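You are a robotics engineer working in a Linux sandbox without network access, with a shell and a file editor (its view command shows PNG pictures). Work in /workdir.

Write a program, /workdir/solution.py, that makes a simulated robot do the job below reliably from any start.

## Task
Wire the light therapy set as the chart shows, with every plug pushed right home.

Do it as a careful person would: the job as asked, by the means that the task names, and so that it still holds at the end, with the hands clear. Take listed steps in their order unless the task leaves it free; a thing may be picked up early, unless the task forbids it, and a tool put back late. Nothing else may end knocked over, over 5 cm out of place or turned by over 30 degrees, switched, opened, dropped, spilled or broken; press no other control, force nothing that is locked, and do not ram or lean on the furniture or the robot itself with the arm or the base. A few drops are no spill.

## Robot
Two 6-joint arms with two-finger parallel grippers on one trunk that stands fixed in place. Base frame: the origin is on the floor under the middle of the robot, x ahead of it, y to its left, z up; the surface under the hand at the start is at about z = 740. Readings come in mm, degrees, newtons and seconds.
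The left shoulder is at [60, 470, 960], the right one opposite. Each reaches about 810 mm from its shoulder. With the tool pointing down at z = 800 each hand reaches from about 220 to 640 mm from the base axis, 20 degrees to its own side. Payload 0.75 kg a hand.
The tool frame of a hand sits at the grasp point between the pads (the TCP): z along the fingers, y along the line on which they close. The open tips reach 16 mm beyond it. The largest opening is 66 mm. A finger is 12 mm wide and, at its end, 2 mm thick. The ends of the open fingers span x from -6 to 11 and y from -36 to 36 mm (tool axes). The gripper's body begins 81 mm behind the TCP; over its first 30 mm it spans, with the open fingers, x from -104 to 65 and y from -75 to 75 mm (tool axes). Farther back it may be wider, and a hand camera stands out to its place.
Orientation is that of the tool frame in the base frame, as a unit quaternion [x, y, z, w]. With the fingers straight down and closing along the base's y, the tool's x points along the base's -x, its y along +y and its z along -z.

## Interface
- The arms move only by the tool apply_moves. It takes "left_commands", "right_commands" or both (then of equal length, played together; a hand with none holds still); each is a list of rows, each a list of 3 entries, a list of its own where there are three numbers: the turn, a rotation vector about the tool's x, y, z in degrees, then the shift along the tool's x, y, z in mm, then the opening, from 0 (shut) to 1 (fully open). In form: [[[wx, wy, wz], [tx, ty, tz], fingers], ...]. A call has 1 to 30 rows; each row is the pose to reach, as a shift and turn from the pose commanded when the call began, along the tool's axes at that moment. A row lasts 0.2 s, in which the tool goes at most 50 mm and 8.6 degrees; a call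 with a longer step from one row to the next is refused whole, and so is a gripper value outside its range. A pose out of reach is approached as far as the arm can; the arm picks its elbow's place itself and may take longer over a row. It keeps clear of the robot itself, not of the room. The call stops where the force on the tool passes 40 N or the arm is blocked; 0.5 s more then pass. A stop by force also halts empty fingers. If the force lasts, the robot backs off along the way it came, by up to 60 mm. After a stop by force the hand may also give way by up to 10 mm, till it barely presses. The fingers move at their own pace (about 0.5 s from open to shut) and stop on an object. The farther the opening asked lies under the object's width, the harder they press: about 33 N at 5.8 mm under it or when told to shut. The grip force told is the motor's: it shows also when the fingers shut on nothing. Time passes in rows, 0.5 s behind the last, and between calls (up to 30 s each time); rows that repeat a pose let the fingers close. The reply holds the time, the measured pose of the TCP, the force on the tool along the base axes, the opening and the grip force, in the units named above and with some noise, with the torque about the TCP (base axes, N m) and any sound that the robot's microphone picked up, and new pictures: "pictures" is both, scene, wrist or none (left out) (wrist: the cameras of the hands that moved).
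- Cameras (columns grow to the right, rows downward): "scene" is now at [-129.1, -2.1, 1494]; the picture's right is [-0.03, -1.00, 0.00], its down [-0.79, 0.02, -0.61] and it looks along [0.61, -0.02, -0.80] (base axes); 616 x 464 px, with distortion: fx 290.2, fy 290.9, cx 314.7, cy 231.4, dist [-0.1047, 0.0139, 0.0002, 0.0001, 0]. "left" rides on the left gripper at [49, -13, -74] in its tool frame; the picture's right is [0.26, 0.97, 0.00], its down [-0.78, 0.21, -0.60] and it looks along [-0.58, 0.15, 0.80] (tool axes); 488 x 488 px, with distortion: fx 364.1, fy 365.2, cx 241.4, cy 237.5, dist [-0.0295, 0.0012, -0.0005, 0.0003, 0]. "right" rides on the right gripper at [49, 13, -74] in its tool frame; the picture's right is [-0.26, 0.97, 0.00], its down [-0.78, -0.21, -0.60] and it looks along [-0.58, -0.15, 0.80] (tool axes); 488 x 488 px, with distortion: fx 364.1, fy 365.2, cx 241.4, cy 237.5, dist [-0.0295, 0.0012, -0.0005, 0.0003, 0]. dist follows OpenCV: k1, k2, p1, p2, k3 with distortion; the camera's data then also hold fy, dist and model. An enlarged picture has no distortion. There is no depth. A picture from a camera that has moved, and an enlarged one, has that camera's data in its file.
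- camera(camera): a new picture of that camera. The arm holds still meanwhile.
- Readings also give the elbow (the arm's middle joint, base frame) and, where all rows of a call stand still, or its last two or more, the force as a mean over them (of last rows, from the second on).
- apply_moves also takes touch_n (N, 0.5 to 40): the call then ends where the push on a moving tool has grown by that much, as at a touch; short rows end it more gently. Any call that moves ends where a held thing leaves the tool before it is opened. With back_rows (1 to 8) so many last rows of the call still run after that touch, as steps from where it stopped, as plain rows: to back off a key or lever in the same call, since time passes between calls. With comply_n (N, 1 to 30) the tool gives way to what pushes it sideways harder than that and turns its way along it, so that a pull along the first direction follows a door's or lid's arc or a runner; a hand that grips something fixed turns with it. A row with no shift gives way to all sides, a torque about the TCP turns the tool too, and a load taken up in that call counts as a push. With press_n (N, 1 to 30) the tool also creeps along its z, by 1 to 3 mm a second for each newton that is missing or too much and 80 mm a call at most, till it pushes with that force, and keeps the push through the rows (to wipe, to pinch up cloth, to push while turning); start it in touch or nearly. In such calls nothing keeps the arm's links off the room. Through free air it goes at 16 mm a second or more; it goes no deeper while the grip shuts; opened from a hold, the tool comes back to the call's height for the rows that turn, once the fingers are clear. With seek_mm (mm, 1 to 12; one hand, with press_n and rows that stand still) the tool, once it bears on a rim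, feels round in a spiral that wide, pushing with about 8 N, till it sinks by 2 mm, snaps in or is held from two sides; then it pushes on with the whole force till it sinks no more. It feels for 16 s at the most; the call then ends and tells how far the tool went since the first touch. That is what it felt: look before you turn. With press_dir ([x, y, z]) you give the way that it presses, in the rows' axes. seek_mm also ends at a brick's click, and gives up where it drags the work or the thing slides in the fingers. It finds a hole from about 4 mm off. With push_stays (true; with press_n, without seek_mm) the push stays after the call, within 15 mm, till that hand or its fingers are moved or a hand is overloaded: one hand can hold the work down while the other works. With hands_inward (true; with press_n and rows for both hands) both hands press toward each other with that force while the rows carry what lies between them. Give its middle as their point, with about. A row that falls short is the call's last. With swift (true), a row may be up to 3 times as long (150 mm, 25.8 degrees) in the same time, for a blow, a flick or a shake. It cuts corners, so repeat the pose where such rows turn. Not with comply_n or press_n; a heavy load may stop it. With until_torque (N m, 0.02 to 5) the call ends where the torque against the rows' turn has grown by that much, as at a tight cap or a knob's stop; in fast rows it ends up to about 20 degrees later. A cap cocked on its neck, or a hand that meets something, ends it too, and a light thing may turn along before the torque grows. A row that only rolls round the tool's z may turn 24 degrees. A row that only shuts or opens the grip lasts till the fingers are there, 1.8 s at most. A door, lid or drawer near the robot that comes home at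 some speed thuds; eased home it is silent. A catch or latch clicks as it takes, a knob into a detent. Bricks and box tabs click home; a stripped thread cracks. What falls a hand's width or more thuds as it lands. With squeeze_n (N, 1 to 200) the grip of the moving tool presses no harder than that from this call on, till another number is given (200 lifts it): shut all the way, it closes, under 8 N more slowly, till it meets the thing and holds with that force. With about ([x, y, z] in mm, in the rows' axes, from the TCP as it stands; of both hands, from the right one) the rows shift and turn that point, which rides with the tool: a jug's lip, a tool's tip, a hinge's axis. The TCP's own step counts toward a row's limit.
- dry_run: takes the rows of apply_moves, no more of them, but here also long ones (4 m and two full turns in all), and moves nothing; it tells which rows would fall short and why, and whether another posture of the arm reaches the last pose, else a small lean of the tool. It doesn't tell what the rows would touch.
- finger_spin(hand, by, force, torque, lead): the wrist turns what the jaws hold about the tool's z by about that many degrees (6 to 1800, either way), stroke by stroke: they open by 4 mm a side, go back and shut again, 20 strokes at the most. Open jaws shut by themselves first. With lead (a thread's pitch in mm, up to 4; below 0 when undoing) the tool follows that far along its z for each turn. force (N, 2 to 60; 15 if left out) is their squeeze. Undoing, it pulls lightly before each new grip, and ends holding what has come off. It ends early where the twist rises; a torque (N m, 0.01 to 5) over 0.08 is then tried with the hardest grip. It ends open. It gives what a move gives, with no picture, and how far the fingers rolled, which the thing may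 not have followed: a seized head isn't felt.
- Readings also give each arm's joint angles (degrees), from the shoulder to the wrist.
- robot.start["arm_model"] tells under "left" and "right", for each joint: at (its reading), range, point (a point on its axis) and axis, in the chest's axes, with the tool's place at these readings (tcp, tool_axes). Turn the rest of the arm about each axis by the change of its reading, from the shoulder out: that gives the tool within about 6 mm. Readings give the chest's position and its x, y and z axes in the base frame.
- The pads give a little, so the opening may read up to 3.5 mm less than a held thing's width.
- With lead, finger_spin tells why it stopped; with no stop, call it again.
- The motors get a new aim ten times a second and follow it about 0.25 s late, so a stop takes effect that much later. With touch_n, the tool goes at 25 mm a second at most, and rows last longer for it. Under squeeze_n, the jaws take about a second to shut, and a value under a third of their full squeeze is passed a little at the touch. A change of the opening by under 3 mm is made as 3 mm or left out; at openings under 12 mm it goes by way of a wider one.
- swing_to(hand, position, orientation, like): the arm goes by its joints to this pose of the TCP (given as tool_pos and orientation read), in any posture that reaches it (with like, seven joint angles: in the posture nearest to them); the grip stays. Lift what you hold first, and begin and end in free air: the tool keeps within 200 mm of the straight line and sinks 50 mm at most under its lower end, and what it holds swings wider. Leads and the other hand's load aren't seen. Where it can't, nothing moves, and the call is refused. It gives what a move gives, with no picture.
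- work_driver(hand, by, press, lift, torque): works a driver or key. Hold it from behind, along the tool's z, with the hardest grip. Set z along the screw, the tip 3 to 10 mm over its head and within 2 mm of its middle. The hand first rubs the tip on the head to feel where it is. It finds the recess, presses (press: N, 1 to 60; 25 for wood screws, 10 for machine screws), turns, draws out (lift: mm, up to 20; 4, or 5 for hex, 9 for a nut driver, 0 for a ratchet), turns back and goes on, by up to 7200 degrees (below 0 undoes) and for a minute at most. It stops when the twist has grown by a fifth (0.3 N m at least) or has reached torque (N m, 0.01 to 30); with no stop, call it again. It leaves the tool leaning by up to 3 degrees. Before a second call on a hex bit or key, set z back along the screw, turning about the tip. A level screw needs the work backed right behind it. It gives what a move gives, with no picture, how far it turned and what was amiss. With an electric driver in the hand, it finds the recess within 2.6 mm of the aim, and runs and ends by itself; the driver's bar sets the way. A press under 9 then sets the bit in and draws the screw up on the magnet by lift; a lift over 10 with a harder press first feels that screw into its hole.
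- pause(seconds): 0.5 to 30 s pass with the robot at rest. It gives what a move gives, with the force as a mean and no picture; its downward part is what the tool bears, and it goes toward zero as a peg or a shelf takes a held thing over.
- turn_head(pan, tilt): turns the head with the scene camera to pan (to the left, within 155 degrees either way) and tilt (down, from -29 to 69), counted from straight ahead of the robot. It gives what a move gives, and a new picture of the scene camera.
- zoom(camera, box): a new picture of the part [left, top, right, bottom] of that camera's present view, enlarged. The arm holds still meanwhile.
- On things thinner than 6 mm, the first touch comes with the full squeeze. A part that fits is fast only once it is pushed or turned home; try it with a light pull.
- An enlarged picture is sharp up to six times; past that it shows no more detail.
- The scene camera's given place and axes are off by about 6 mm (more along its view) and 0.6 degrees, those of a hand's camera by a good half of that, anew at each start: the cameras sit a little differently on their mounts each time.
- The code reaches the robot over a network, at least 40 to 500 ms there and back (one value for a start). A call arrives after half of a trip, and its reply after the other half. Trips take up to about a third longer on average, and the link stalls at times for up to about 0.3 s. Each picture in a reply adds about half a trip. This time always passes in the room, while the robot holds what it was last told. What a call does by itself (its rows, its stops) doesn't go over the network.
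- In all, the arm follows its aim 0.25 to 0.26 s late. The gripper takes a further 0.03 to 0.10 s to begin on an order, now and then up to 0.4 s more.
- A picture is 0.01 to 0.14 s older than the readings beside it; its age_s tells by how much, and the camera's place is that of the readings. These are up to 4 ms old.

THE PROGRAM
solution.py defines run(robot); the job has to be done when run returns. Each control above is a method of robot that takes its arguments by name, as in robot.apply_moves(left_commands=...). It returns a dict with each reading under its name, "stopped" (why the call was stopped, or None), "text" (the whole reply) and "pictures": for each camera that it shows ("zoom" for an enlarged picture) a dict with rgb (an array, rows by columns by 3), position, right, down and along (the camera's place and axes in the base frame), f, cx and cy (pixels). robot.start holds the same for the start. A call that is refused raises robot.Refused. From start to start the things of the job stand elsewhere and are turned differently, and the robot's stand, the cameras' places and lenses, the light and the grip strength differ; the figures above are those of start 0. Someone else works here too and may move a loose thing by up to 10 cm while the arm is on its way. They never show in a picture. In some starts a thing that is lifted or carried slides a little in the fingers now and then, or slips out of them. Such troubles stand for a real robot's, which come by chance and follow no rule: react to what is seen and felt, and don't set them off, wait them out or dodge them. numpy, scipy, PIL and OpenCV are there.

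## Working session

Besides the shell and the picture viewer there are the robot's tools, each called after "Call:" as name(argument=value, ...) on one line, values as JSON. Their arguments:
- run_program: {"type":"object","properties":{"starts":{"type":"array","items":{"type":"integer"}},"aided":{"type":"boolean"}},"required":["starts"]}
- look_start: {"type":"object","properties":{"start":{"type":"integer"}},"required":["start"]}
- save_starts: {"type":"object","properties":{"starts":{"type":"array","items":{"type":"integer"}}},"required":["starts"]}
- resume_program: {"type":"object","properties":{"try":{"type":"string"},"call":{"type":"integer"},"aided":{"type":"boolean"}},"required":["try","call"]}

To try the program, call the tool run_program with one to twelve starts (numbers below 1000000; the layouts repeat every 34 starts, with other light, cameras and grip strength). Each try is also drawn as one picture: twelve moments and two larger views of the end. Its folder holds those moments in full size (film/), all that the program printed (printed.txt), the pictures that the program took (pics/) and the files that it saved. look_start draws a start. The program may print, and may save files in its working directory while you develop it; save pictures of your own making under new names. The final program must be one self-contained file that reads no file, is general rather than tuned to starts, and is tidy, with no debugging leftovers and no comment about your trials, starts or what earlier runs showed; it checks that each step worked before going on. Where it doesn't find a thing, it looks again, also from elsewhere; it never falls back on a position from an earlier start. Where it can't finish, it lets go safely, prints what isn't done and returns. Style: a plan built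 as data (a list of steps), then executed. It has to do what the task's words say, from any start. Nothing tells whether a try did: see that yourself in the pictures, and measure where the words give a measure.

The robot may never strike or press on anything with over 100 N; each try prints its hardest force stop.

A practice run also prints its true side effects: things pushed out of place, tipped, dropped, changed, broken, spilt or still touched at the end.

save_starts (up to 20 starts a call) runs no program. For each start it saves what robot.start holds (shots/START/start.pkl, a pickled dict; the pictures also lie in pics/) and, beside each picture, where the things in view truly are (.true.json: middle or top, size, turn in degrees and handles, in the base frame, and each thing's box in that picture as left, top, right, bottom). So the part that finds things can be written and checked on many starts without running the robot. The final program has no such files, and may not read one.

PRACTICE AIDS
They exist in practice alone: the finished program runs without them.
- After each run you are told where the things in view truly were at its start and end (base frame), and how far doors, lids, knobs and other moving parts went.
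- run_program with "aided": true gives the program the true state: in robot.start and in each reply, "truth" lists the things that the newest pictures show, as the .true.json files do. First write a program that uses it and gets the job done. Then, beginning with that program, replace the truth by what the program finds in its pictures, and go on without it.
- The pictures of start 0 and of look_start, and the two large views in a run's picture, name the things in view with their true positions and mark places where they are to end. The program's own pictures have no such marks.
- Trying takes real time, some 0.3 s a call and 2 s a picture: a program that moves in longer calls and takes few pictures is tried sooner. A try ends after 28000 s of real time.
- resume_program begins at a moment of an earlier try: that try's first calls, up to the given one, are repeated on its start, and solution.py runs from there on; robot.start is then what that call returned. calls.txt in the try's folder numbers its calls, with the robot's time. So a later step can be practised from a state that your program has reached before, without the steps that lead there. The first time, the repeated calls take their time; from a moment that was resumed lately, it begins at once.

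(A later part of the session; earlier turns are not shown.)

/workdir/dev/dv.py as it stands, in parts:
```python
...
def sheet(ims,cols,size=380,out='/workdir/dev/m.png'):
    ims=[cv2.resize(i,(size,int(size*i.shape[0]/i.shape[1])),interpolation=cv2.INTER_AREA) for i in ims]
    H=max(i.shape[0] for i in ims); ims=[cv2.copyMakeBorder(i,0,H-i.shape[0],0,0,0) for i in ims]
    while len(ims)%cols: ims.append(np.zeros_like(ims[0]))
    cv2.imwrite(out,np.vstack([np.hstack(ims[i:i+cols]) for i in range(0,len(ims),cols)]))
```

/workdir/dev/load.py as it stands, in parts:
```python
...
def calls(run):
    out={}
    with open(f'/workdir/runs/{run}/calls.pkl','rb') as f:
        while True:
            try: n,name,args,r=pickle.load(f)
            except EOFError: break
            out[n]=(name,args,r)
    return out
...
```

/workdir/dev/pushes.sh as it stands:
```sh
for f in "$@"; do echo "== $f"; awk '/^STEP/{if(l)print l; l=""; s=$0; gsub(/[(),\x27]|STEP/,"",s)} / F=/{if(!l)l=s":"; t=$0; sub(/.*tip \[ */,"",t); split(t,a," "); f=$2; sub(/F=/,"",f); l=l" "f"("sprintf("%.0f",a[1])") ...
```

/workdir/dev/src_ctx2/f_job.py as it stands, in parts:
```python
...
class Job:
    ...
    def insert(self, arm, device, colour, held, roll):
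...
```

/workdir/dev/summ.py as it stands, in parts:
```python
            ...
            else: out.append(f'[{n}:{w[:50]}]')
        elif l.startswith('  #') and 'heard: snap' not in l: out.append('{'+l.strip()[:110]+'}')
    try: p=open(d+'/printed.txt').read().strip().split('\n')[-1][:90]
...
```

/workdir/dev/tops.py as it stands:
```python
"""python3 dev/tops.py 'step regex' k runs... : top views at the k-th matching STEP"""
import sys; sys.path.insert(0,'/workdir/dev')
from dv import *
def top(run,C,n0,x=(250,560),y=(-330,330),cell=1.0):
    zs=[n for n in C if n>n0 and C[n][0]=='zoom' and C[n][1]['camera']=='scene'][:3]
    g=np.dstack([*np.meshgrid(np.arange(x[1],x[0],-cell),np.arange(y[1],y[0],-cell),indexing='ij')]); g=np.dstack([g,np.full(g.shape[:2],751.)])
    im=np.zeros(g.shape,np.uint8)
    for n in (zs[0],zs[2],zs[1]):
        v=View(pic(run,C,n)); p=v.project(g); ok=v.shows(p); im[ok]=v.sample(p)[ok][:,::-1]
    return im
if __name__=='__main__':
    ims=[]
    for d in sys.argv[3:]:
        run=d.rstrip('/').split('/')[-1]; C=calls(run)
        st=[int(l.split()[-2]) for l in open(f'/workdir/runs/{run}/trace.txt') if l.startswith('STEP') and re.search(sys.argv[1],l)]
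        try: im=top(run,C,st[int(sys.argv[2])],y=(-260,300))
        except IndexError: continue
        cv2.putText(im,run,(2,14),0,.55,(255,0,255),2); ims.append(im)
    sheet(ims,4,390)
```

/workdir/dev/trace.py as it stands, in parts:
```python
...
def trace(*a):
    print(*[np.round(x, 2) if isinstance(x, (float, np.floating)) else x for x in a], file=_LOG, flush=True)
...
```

Call:
run_program(starts=[97,93,38,36,51,49,41,35,37,39,43,61], aided=true)

```text
start 97: the program ran to its end; ended at 1035 s after 468 calls; force stops 0; side effects: none; picture: runs/026_start97/film.png
truly, at the start (base frame, mm): red lead middle [322.0, 218.0, 752.0]; red plug middle [301.0, 75.0, 756.0], turned -56.0 degrees; red plug middle [343.0, 75.0, 756.0], turned -6.0 degrees; yellow lead middle [321.0, -169.0, 752.0]; yellow plug middle [300.0, -33.0, 756.0], turned -175.0 degrees; yellow plug middle [342.0, -34.0, 756.0], turned -166.0 degrees; black lead middle [406.0, 218.0, 752.0]; black plug middle [385.0, 85.0, 756.0], turned -31.0 degrees; black plug middle [427.0, 84.0, 756.0], turned -93.0 degrees; blue lead middle [405.0, -169.0, 752.0]; blue plug middle [385.0, -26.0, 756.0], turned -6.0 degrees; blue plug middle [426.0, -26.0, 756.0], turned -173.0 degrees; lead board middle [364.0, 24.0, 744.0], turned -90.0 degrees; light controller middle [568.0, -9.0, 782.0], turned -93.0 degrees; red light panel middle [592.0, -218.0, 813.0], turned -97.0 degrees; session timer middle [589.0, -364.0, 782.0], turned -95.0 degrees
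truly, at the end (base frame, mm): red lead middle [386.0, -161.0, 756.0]; red plug middle [546.0, -212.0, 770.0], turned 77.0 degrees; red plug middle [501.0, -84.0, 770.0], turned 84.0 degrees; yellow lead middle [468.0, -213.0, 756.0]; yellow plug middle [495.0, -32.0, 770.0], turned -93.0 degrees; yellow plug middle [544.0, -359.0, 770.0], turned -98.0 degrees; black lead middle [405.0, 212.0, 756.0]; black plug middle [498.0, 73.0, 770.0], turned -89.0 degrees; black plug middle [539.0, 345.0, 770.0], turned -70.0 degrees; blue lead middle [448.0, 34.0, 766.0]; blue plug middle [543.0, 203.0, 770.0], turned 116.0 degrees; blue plug middle [506.0, 20.0, 770.0], turned -93.0 degrees; session timer middle [598.0, -365.0, 782.0], turned -96.0 degrees; power pack middle [600.0, 364.0, 771.0], turned -73.0 degrees
All eight plugs are home.

start 93: the program ran to its end; ended at 830 s after 511 calls; force stops 1, the hardest at 40 N; side effects: none; picture: runs/026_start93/film.png
truly, at the start (base frame, mm): red lead middle [323.0, 244.0, 752.0]; red plug middle [302.0, 100.0, 756.0], turned -76.0 degrees; red plug middle [344.0, 100.0, 756.0], turned -6.0 degrees; yellow lead middle [323.0, -144.0, 752.0]; yellow plug middle [302.0, -8.0, 756.0], turned -174.0 degrees; yellow plug middle [344.0, -8.0, 756.0], turned -167.0 degrees; black lead middle [407.0, 244.0, 752.0]; black plug middle [386.0, 110.0, 756.0], turned -31.0 degrees; black plug middle [428.0, 110.0, 756.0], turned -110.0 degrees; blue lead middle [407.0, -144.0, 752.0]; blue plug middle [386.0, 0.0, 756.0], turned -5.0 degrees; blue plug middle [428.0, 0.0, 756.0], turned -172.0 degrees; lead board middle [365.0, 50.0, 744.0], turned -90.0 degrees; red light panel middle [571.0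, -146.0, 813.0], turned -85.0 degrees; light controller middle [577.0, 60.0, 782.0], turned -76.0 degrees; session timer middle [575.0, -320.0, 782.0], turned -94.0 degrees
truly, at the end (base frame, mm): red lead middle [394.0, -209.0, 756.0]; red plug middle [525.0, -150.0, 770.0], turned -85.0 degrees; red plug middle [446.0, -84.0, 757.0], turned 159.0 degrees; yellow lead middle [488.0, -193.0, 754.0]; yellow plug middle [508.0, -27.0, 770.0], turned -61.0 degrees; yellow plug middle [522.0, -316.0, 770.0], turned 87.0 degrees; black lead middle [406.0, 217.0, 757.0]; black plug middle [452.0, 61.0, 770.0], turned -56.0 degrees; black plug middle [536.0, 394.0, 770.0], turned -71.0 degrees; blue lead middle [401.0, 26.0, 768.0]; blue plug middle [514.0, 197.0, 770.0], turned 144.0 degrees; blue plug middle [488.0, 22.0, 770.0], turned 123.0 degrees; blue light panel middle [541.0, 235.0, 813.0], turned -35.0 degrees; session timer middle [576.0, -320.0, 782.0], turned -95.0 degrees; power pack middle [597.0, 414.0, 771.0], turned -72.0 degrees
Not done: red plug home in the controller

start 38: the program ran to its end; ended at 988 s after 542 calls; force stops 0; side effects: none; picture: runs/026_start38/film.png
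truly, at the start (base frame, mm): red lead middle [318.0, 281.0, 752.0]; red plug middle [296.0, 138.0, 756.0], turned -56.0 degrees; red plug middle [337.0, 137.0, 756.0], turned -6.0 degrees; yellow lead middle [314.0, -106.0, 752.0]; yellow plug middle [294.0, 30.0, 756.0], turned -175.0 degrees; yellow plug middle [336.0, 29.0, 756.0], turned -167.0 degrees; black lead middle [402.0, 281.0, 752.0]; black plug middle [380.0, 147.0, 756.0], turned -31.0 degrees; black plug middle [422.0, 147.0, 756.0], turned -93.0 degrees; blue lead middle [398.0, -107.0, 752.0]; blue plug middle [379.0, 37.0, 756.0], turned -6.0 degrees; blue plug middle [420.0, 36.0, 756.0], turned -173.0 degrees; lead board middle [358.0, 87.0, 744.0], turned -91.0 degrees; red light panel middle [567.0, -134.0, 813.0], turned -102.0 degrees; blue light panel middle [599.0, 250.0, 813.0], turned -99.0 degrees; light controller middle [586.0, 55.0, 782.0], turned -89.0 degrees
truly, at the end (base frame, mm): red lead middle [381.0, -73.0, 757.0]; red plug middle [522.0, -124.0, 770.0], turned 77.0 degrees; red plug middle [524.0, -24.0, 770.0], turned -90.0 degrees; yellow lead middle [488.0, -127.0, 755.0]; yellow plug middle [515.0, 28.0, 770.0], turned 94.0 degrees; yellow plug middle [536.0, -273.0, 770.0], turned -103.0 degrees; black lead middle [433.0, 276.0, 756.0]; black plug middle [511.0, 133.0, 770.0], turned -83.0 degrees; black plug middle [575.0, 411.0, 770.0], turned -69.0 degrees; blue lead middle [404.0, 195.0, 760.0]; blue plug middle [553.0, 259.0, 770.0], turned 81.0 degrees; blue plug middle [522.0, 80.0, 770.0], turned 91.0 degrees; lead board middle [359.0, 87.0, 744.0], turned -91.0 degrees; session timer middle [590.0, -285.0, 782.0], turned -102.0 degrees
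All eight plugs are home.

start 36: the program ran to its end; ended at 939 s after 484 calls; force stops 0; side effects: none; picture: runs/026_start36/film.png
truly, at the start (base frame, mm): red lead middle [322.0, 216.0, 752.0]; red plug middle [302.0, 72.0, 756.0], turned -55.0 degrees; red plug middle [344.0, 72.0, 756.0], turned -5.0 degrees; yellow lead middle [326.0, -172.0, 752.0]; yellow plug middle [303.0, -36.0, 756.0], turned -174.0 degrees; yellow plug middle [345.0, -36.0, 756.0], turned -165.0 degrees; black lead middle [406.0, 217.0, 752.0]; black plug middle [386.0, 83.0, 756.0], turned -30.0 degrees; black plug middle [428.0, 84.0, 756.0], turned -92.0 degrees; blue lead middle [409.0, -171.0, 752.0]; blue plug middle [387.0, -27.0, 756.0], turned -5.0 degrees; blue plug middle [429.0, -27.0, 756.0], turned -172.0 degrees; lead board middle [366.0, 23.0, 744.0], turned -89.0 degrees; blue light panel middle [612.0, 197.0, 813.0], turned -88.0 degrees; red light panel middle [565.0, -200.0, 813.0], turned -89.0 degrees; light controller middle [574.0, 4.0, 782.0], turned -93.0 degrees
truly, at the end (base frame, mm): red lead middle [372.0, -141.0, 757.0]; red plug middle [519.0, -201.0, 770.0], turned -88.0 degrees; red plug middle [506.0, -70.0, 770.0], turned -94.0 degrees; yellow lead middle [490.0, -175.0, 758.0]; yellow plug middle [501.0, -18.0, 770.0], turned -95.0 degrees; yellow plug middle [595.0, -343.0, 770.0], turned -120.0 degrees; black lead middle [425.0, 226.0, 756.0]; black plug middle [505.0, 87.0, 770.0], turned -90.0 degrees; black plug middle [567.0, 357.0, 770.0], turned 10.0 degrees; blue lead middle [436.0, 61.0, 762.0]; blue plug middle [566.0, 193.0, 770.0], turned 94.0 degrees; blue plug middle [512.0, 34.0, 770.0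], turned -95.0 degrees; red light panel middle [565.0, -200.0, 813.0], turned -89.0 degrees
All eight plugs are home.

start 51: the program ran to its end; ended at 904 s after 506 calls; force stops 0; side effects: none; picture: runs/026_start51/film.png
truly, at the start (base frame, mm): red lead middle [332.0, 206.0, 752.0]; red plug middle [304.0, 63.0, 756.0], turned -58.0 degrees; red plug middle [346.0, 62.0, 756.0], turned -8.0 degrees; yellow lead middle [315.0, -181.0, 752.0]; yellow plug middle [300.0, -45.0, 756.0], turned -177.0 degrees; yellow plug middle [342.0, -46.0, 756.0], turned -168.0 degrees; black lead middle [415.0, 203.0, 752.0]; black plug middle [389.0, 70.0, 756.0], turned -33.0 degrees; black plug middle [431.0, 68.0, 756.0], turned -95.0 degrees; blue lead middle [399.0, -185.0, 752.0]; blue plug middle [384.0, -40.0, 756.0], turned -8.0 degrees; blue plug middle [426.0, -42.0, 756.0], turned -175.0 degrees; blue light panel middle [564.0, 214.0, 813.0], turned -88.0 degrees; lead board middle [365.0, 11.0, 744.0], turned -92.0 degrees; red light panel middle [579.0, -195.0, 813.0], turned -69.0 degrees; light controller middle [582.0, 15.0, 782.0], turned -82.0 degrees
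truly, at the end (base frame, mm): red lead middle [399.0, -170.0, 757.0]; red plug middle [536.0, -212.0, 770.0], turned 106.0 degrees; red plug middle [529.0, -71.0, 770.0], turned -63.0 degrees; yellow lead middle [499.0, -191.0, 758.0]; yellow plug middle [514.0, -21.0, 770.0], turned -83.0 degrees; yellow plug middle [555.0, -344.0, 770.0], turned -91.0 degrees; black lead middle [429.0, 225.0, 756.0]; black plug middle [497.0, 82.0, 770.0], turned -78.0 degrees; black plug middle [578.0, 356.0, 770.0], turned -74.0 degrees; blue lead middle [464.0, 40.0, 768.0]; blue plug middle [517.0, 212.0, 770.0], turned 93.0 degrees; blue plug middle [515.0, 32.0, 770.0], turned -83.0 degrees; session timer middle [610.0, -344.0, 782.0], turned -90.0 degrees; blue light panel middle [564.0, 214.0, 813.0], turned -88.0 degrees
All eight plugs are home.

start 49: the program ran to its end; ended at 959 s after 481 calls; force stops 0; side effects: none; picture: runs/026_start49/film.png
truly, at the start (base frame, mm): red lead middle [324.0, 235.0, 752.0]; red plug middle [302.0, 92.0, 756.0], turned -56.0 degrees; red plug middle [344.0, 92.0, 756.0], turned -6.0 degrees; yellow lead middle [321.0, -152.0, 752.0]; yellow plug middle [301.0, -16.0, 756.0], turned -175.0 degrees; yellow plug middle [343.0, -17.0, 756.0], turned -167.0 degrees; black lead middle [408.0, 235.0, 752.0]; black plug middle [386.0, 101.0, 756.0], turned -31.0 degrees; black plug middle [428.0, 101.0, 756.0], turned -93.0 degrees; blue lead middle [405.0, -153.0, 752.0]; blue plug middle [385.0, -9.0, 756.0], turned -6.0 degrees; blue plug middle [427.0, -9.0, 756.0], turned -173.0 degrees; blue light panel middle [562.0, 203.0, 813.0], turned -75.0 degrees; lead board middle [364.0, 41.0, 744.0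], turned -90.0 degrees; light controller middle [576.0, 2.0, 782.0], turned -93.0 degrees; power pack middle [612.0, 357.0, 771.0], turned -88.0 degrees
truly, at the end (base frame, mm): red lead middle [383.0, -151.0, 755.0]; red plug middle [531.0, -214.0, 770.0], turned -72.0 degrees; red plug middle [509.0, -73.0, 770.0], turned 91.0 degrees; yellow lead middle [484.0, -204.0, 756.0]; yellow plug middle [503.0, -21.0, 770.0], turned -103.0 degrees; yellow plug middle [565.0, -346.0, 770.0], turned -88.0 degrees; black lead middle [413.0, 228.0, 756.0]; black plug middle [506.0, 84.0, 770.0], turned -85.0 degrees; black plug middle [549.0, 354.0, 770.0], turned -85.0 degrees; blue lead middle [379.0, 86.0, 757.0]; blue plug middle [517.0, 191.0, 770.0], turned 106.0 degrees; blue plug middle [514.0, 31.0, 770.0], turned -93.0 degrees; blue light panel middle [562.0, 203.0, 813.0], turned -75.0 degrees
All eight plugs are home.

start 41: the program ran to its end; ended at 967 s after 472 calls; force stops 0; side effects: none; picture: runs/026_start41/film.png
truly, at the start (base frame, mm): red lead middle [308.0, 234.0, 752.0]; red plug middle [294.0, 90.0, 756.0], turned -53.0 degrees; red plug middle [336.0, 92.0, 756.0], turned -3.0 degrees; yellow lead middle [328.0, -153.0, 752.0]; yellow plug middle [300.0, -18.0, 756.0], turned -172.0 degrees; yellow plug middle [342.0, -16.0, 756.0], turned -163.0 degrees; black lead middle [391.0, 239.0, 752.0]; black plug middle [377.0, 104.0, 756.0], turned -27.0 degrees; black plug middle [419.0, 107.0, 756.0], turned -89.0 degrees; blue lead middle [412.0, -148.0, 752.0]; blue plug middle [383.0, -6.0, 756.0], turned -2.0 degrees; blue plug middle [425.0, -4.0, 756.0], turned -170.0 degrees; lead board middle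 [360.0, 43.0, 744.0], turned -87.0 degrees; blue light panel middle [583.0, 204.0, 813.0], turned -76.0 degrees; red light panel middle [579.0, -205.0, 813.0], turned -88.0 degrees; light controller middle [584.0, -4.0, 782.0], turned -96.0 degrees
truly, at the end (base frame, mm): red lead middle [383.0, -143.0, 756.0]; red plug middle [532.0, -207.0, 770.0], turned 91.0 degrees; red plug middle [512.0, -75.0, 770.0], turned 45.0 degrees; yellow lead middle [492.0, -190.0, 757.0]; yellow plug middle [510.0, -23.0, 770.0], turned -96.0 degrees; yellow plug middle [573.0, -337.0, 770.0], turned -111.0 degrees; black lead middle [427.0, 211.0, 756.0]; black plug middle [518.0, 81.0, 770.0], turned -88.0 degrees; black plug middle [570.0, 326.0, 770.0], turned -68.0 degrees; blue lead middle [441.0, 36.0, 761.0]; blue plug middle [538.0, 193.0, 770.0], turned 104.0 degrees; blue plug middle [523.0, 28.0, 770.0], turned 85.0 degrees
All eight plugs are home.

start 35: the program ran to its end; ended at 995 s after 489 calls; force stops 0; side effects: none; picture: runs/026_start35/film.png
truly, at the start (base frame, mm): red lead middle [311.0, 201.0, 752.0]; red plug middle [295.0, 57.0, 756.0], turned -53.0 degrees; red plug middle [337.0, 59.0, 756.0], turned -4.0 degrees; yellow lead middle [326.0, -186.0, 752.0]; yellow plug middle [299.0, -51.0, 756.0], turned -173.0 degrees; yellow plug middle [341.0, -49.0, 756.0], turned -164.0 degrees; black lead middle [395.0, 205.0, 752.0]; black plug middle [379.0, 70.0, 756.0], turned -28.0 degrees; black plug middle [421.0, 72.0, 756.0], turned -90.0 degrees; blue lead middle [409.0, -183.0, 752.0]; blue plug middle [383.0, -40.0, 756.0], turned -3.0 degrees; blue plug middle [425.0, -38.0, 756.0], turned -170.0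 degrees; lead board middle [360.0, 9.0, 744.0], turned -88.0 degrees; blue light panel middle [565.0, 209.0, 813.0], turned -98.0 degrees; light controller middle [590.0, 0.0, 782.0], turned -90.0 degrees; power pack middle [567.0, 378.0, 771.0], turned -79.0 degrees
truly, at the end (base frame, mm): red lead middle [398.0, -144.0, 758.0]; red plug middle [550.0, -194.0, 770.0], turned 76.0 degrees; red plug middle [526.0, -78.0, 770.0], turned -85.0 degrees; yellow lead middle [483.0, -189.0, 756.0]; yellow plug middle [518.0, -26.0, 770.0], turned -91.0 degrees; yellow plug middle [547.0, -342.0, 770.0], turned -99.0 degrees; black lead middle [398.0, 215.0, 756.0]; black plug middle [516.0, 78.0, 770.0], turned -69.0 degrees; black plug middle [503.0, 366.0, 770.0], turned -62.0 degrees; blue lead middle [388.0, 123.0, 757.0]; blue plug middle [519.0, 215.0, 770.0], turned 83.0 degrees; blue plug middle [526.0, 26.0, 770.0], turned 91.0 degrees; power pack middle [567.0, 378.0, 771.0], turned -79.0 degrees; session timer middle [601.0, -350.0, 782.0], turned -98.0 degrees; blue light panel middle [565.0, 209.0, 813.0], turned -98.0 degrees
All eight plugs are home.

start 37: the program ran to its end; ended at 939 s after 505 calls; force stops 0; side effects: none; picture: runs/026_start37/film.png
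truly, at the start (base frame, mm): red lead middle [315.0, 180.0, 752.0]; red plug middle [294.0, 36.0, 756.0], turned -56.0 degrees; red plug middle [335.0, 36.0, 756.0], turned -6.0 degrees; yellow lead middle [315.0, -208.0, 752.0]; yellow plug middle [293.0, -72.0, 756.0], turned -175.0 degrees; yellow plug middle [336.0, -72.0, 756.0], turned -166.0 degrees; black lead middle [399.0, 180.0, 752.0]; black plug middle [378.0, 46.0, 756.0], turned -31.0 degrees; black plug middle [420.0, 46.0, 756.0], turned -92.0 degrees; blue lead middle [398.0, -208.0, 752.0]; blue plug middle [378.0, -64.0, 756.0], turned -6.0 degrees; blue plug middle [419.0, -64.0, 756.0], turned -173.0 degrees; blue light panel middle [569.0, 193.0, 813.0], turned -67.0 degrees; lead board middle [357.0, -14.0, 744.0], turned -90.0 degrees; power pack middle [566.0, 340.0, 771.0], turned -82.0 degrees; light controller middle [573.0, -15.0, 782.0], turned -96.0 degrees
truly, at the end (base frame, mm): red lead middle [375.0, -156.0, 757.0]; red plug middle [528.0, -208.0, 770.0], turned 88.0 degrees; red plug middle [501.0, -86.0, 770.0], turned 49.0 degrees; yellow lead middle [431.0, -191.0, 757.0]; yellow plug middle [499.0, -33.0, 770.0], turned -97.0 degrees; yellow plug middle [574.0, -336.0, 770.0], turned -98.0 degrees; black lead middle [387.0, 202.0, 756.0]; black plug middle [507.0, 71.0, 770.0], turned 78.0 degrees; black plug middle [502.0, 331.0, 770.0], turned -79.0 degrees; blue lead middle [381.0, 95.0, 757.0]; blue plug middle [526.0, 175.0, 770.0], turned 114.0 degrees; blue plug middle [512.0, 18.0, 770.0], turned -96.0 degrees; power pack middle [566.0, 340.0, 771.0], turned -82.0 degrees
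All eight plugs are home.

start 39: the program ran to its end; ended at 993 s after 465 calls; force stops 0; side effects: none; picture: runs/026_start39/film.png
truly, at the start (base frame, mm): red lead middle [329.0, 180.0, 752.0]; red plug middle [302.0, 37.0, 756.0], turned -58.0 degrees; red plug middle [344.0, 36.0, 756.0], turned -8.0 degrees; yellow lead middle [314.0, -207.0, 752.0]; yellow plug middle [298.0, -71.0, 756.0], turned -177.0 degrees; yellow plug middle [340.0, -72.0, 756.0], turned -168.0 degrees; black lead middle [412.0, 177.0, 752.0]; black plug middle [386.0, 44.0, 756.0], turned -33.0 degrees; black plug middle [428.0, 43.0, 756.0], turned -95.0 degrees; blue lead middle [397.0, -210.0, 752.0]; blue plug middle [382.0, -66.0, 756.0], turned -8.0 degrees; blue plug middle [424.0, -67.0, 756.0], turned -175.0 degrees; lead board middle [363.0, -15.0, 744.0], turned -92.0 degrees; blue light panel middle [607.0, 214.0, 813.0], turned -82.0 degrees; light controller middle [587.0, 12.0, 782.0], turned -73.0 degrees; power pack middle [601.0, 350.0, 771.0], turned -88.0 degrees
truly, at the end (base frame, mm): red lead middle [418.0, -175.0, 762.0]; red plug middle [564.0, -211.0, 770.0], turned 101.0 degrees; red plug middle [548.0, -81.0, 770.0], turned -71.0 degrees; yellow lead middle [482.0, -214.0, 759.0]; yellow plug middle [525.0, -34.0, 770.0], turned -76.0 degrees; yellow plug middle [534.0, -356.0, 770.0], turned -122.0 degrees; black lead middle [406.0, 208.0, 756.0]; black plug middle [493.0, 65.0, 770.0], turned -73.0 degrees; black plug middle [536.0, 348.0, 770.0], turned -86.0 degrees; blue lead middle [411.0, 86.0, 760.0]; blue plug middle [560.0, 208.0, 770.0], turned 99.0 degrees; blue plug middle [518.0, 18.0, 770.0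], turned 107.0 degrees; session timer middle [587.0, -343.0, 782.0], turned -76.0 degrees; power pack middle [601.0, 350.0, 771.0], turned -88.0 degrees
All eight plugs are home.

start 43: the program ran to its end; ended at 1042 s after 516 calls; force stops 0; side effects: none; picture: runs/026_start43/film.png
truly, at the start (base frame, mm): red lead middle [328.0, 270.0, 752.0]; red plug middle [305.0, 126.0, 756.0], turned -56.0 degrees; red plug middle [347.0, 126.0, 756.0], turned -7.0 degrees; yellow lead middle [322.0, -118.0, 752.0]; yellow plug middle [303.0, 18.0, 756.0], turned -176.0 degrees; yellow plug middle [345.0, 17.0, 756.0], turned -167.0 degrees; black lead middle [412.0, 269.0, 752.0]; black plug middle [389.0, 135.0, 756.0], turned -31.0 degrees; black plug middle [431.0, 134.0, 756.0], turned -93.0 degrees; blue lead middle [406.0, -119.0, 752.0]; blue plug middle [387.0, 25.0, 756.0], turned -6.0 degrees; blue plug middle [429.0, 24.0, 756.0], turned -173.0 degrees; lead board middle [367.0, 75.0, 744.0], turned -91.0 degrees; red light panel middle [601.0, -160.0, 813.0], turned -102.0 degrees; session timer middle [573.0, -301.0, 782.0], turned -80.0 degrees; light controller middle [590.0, 57.0, 782.0], turned -93.0 degrees
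truly, at the end (base frame, mm): red lead middle [401.0, -97.0, 758.0]; red plug middle [555.0, -151.0, 770.0], turned 78.0 degrees; red plug middle [523.0, -18.0, 770.0], turned -92.0 degrees; yellow lead middle [478.0, -151.0, 758.0]; yellow plug middle [517.0, 34.0, 770.0], turned 90.0 degrees; yellow plug middle [520.0, -310.0, 770.0], turned 101.0 degrees; black lead middle [404.0, 282.0, 756.0]; black plug middle [520.0, 138.0, 770.0], turned 82.0 degrees; black plug middle [516.0, 411.0, 770.0], turned -97.0 degrees; blue lead middle [413.0, 149.0, 762.0]; blue plug middle [559.0, 254.0, 770.0], turned -100.0 degrees; blue plug middle [527.0, 85.0, 770.0], turned -101.0 degrees; power pack middle [580.0, 402.0, 771.0], turned -98.0 degrees; session timer middle [574.0, -301.0, 782.0], turned -80.0 degrees
All eight plugs are home.

start 61: the program ran to its end; ended at 937 s after 464 calls; force stops 0; side effects: none; picture: runs/026_start61/film.png
truly, at the start (base frame, mm): red lead middle [312.0, 204.0, 752.0]; red plug middle [297.0, 60.0, 756.0], turned -53.0 degrees; red plug middle [338.0, 62.0, 756.0], turned -4.0 degrees; yellow lead middle [327.0, -183.0, 752.0]; yellow plug middle [300.0, -48.0, 756.0], turned -173.0 degrees; yellow plug middle [342.0, -46.0, 756.0], turned -164.0 degrees; black lead middle [396.0, 208.0, 752.0]; black plug middle [380.0, 73.0, 756.0], turned -28.0 degrees; black plug middle [422.0, 75.0, 756.0], turned -90.0 degrees; blue lead middle [410.0, -180.0, 752.0]; blue plug middle [384.0, -37.0, 756.0], turned -3.0 degrees; blue plug middle [426.0, -35.0, 756.0], turned -170.0 degrees; lead board middle [361.0, 12.0, 744.0], turned -88.0 degrees; red light panel middle [617.0, -197.0, 813.0],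 turned -91.0 degrees; light controller middle [567.0, 7.0, 782.0], turned -87.0 degrees; session timer middle [608.0, -359.0, 782.0], turned -100.0 degrees
truly, at the end (base frame, mm): red lead middle [406.0, -167.0, 757.0]; red plug middle [571.0, -197.0, 770.0], turned 89.0 degrees; red plug middle [507.0, -74.0, 770.0], turned 44.0 degrees; yellow lead middle [475.0, -203.0, 757.0]; yellow plug middle [497.0, -23.0, 770.0], turned -87.0 degrees; yellow plug middle [554.0, -349.0, 770.0], turned -106.0 degrees; black lead middle [406.0, 222.0, 756.0]; black plug middle [490.0, 82.0, 770.0], turned -85.0 degrees; black plug middle [545.0, 360.0, 770.0], turned -67.0 degrees; blue lead middle [389.0, 137.0, 758.0]; blue plug middle [544.0, 218.0, 770.0], turned 90.0 degrees; blue plug middle [503.0, 30.0, 770.0], turned 93.0 degrees; session timer middle [608.0, -359.0, 782.0], turned -100.0 degrees
All eight plugs are home.
```

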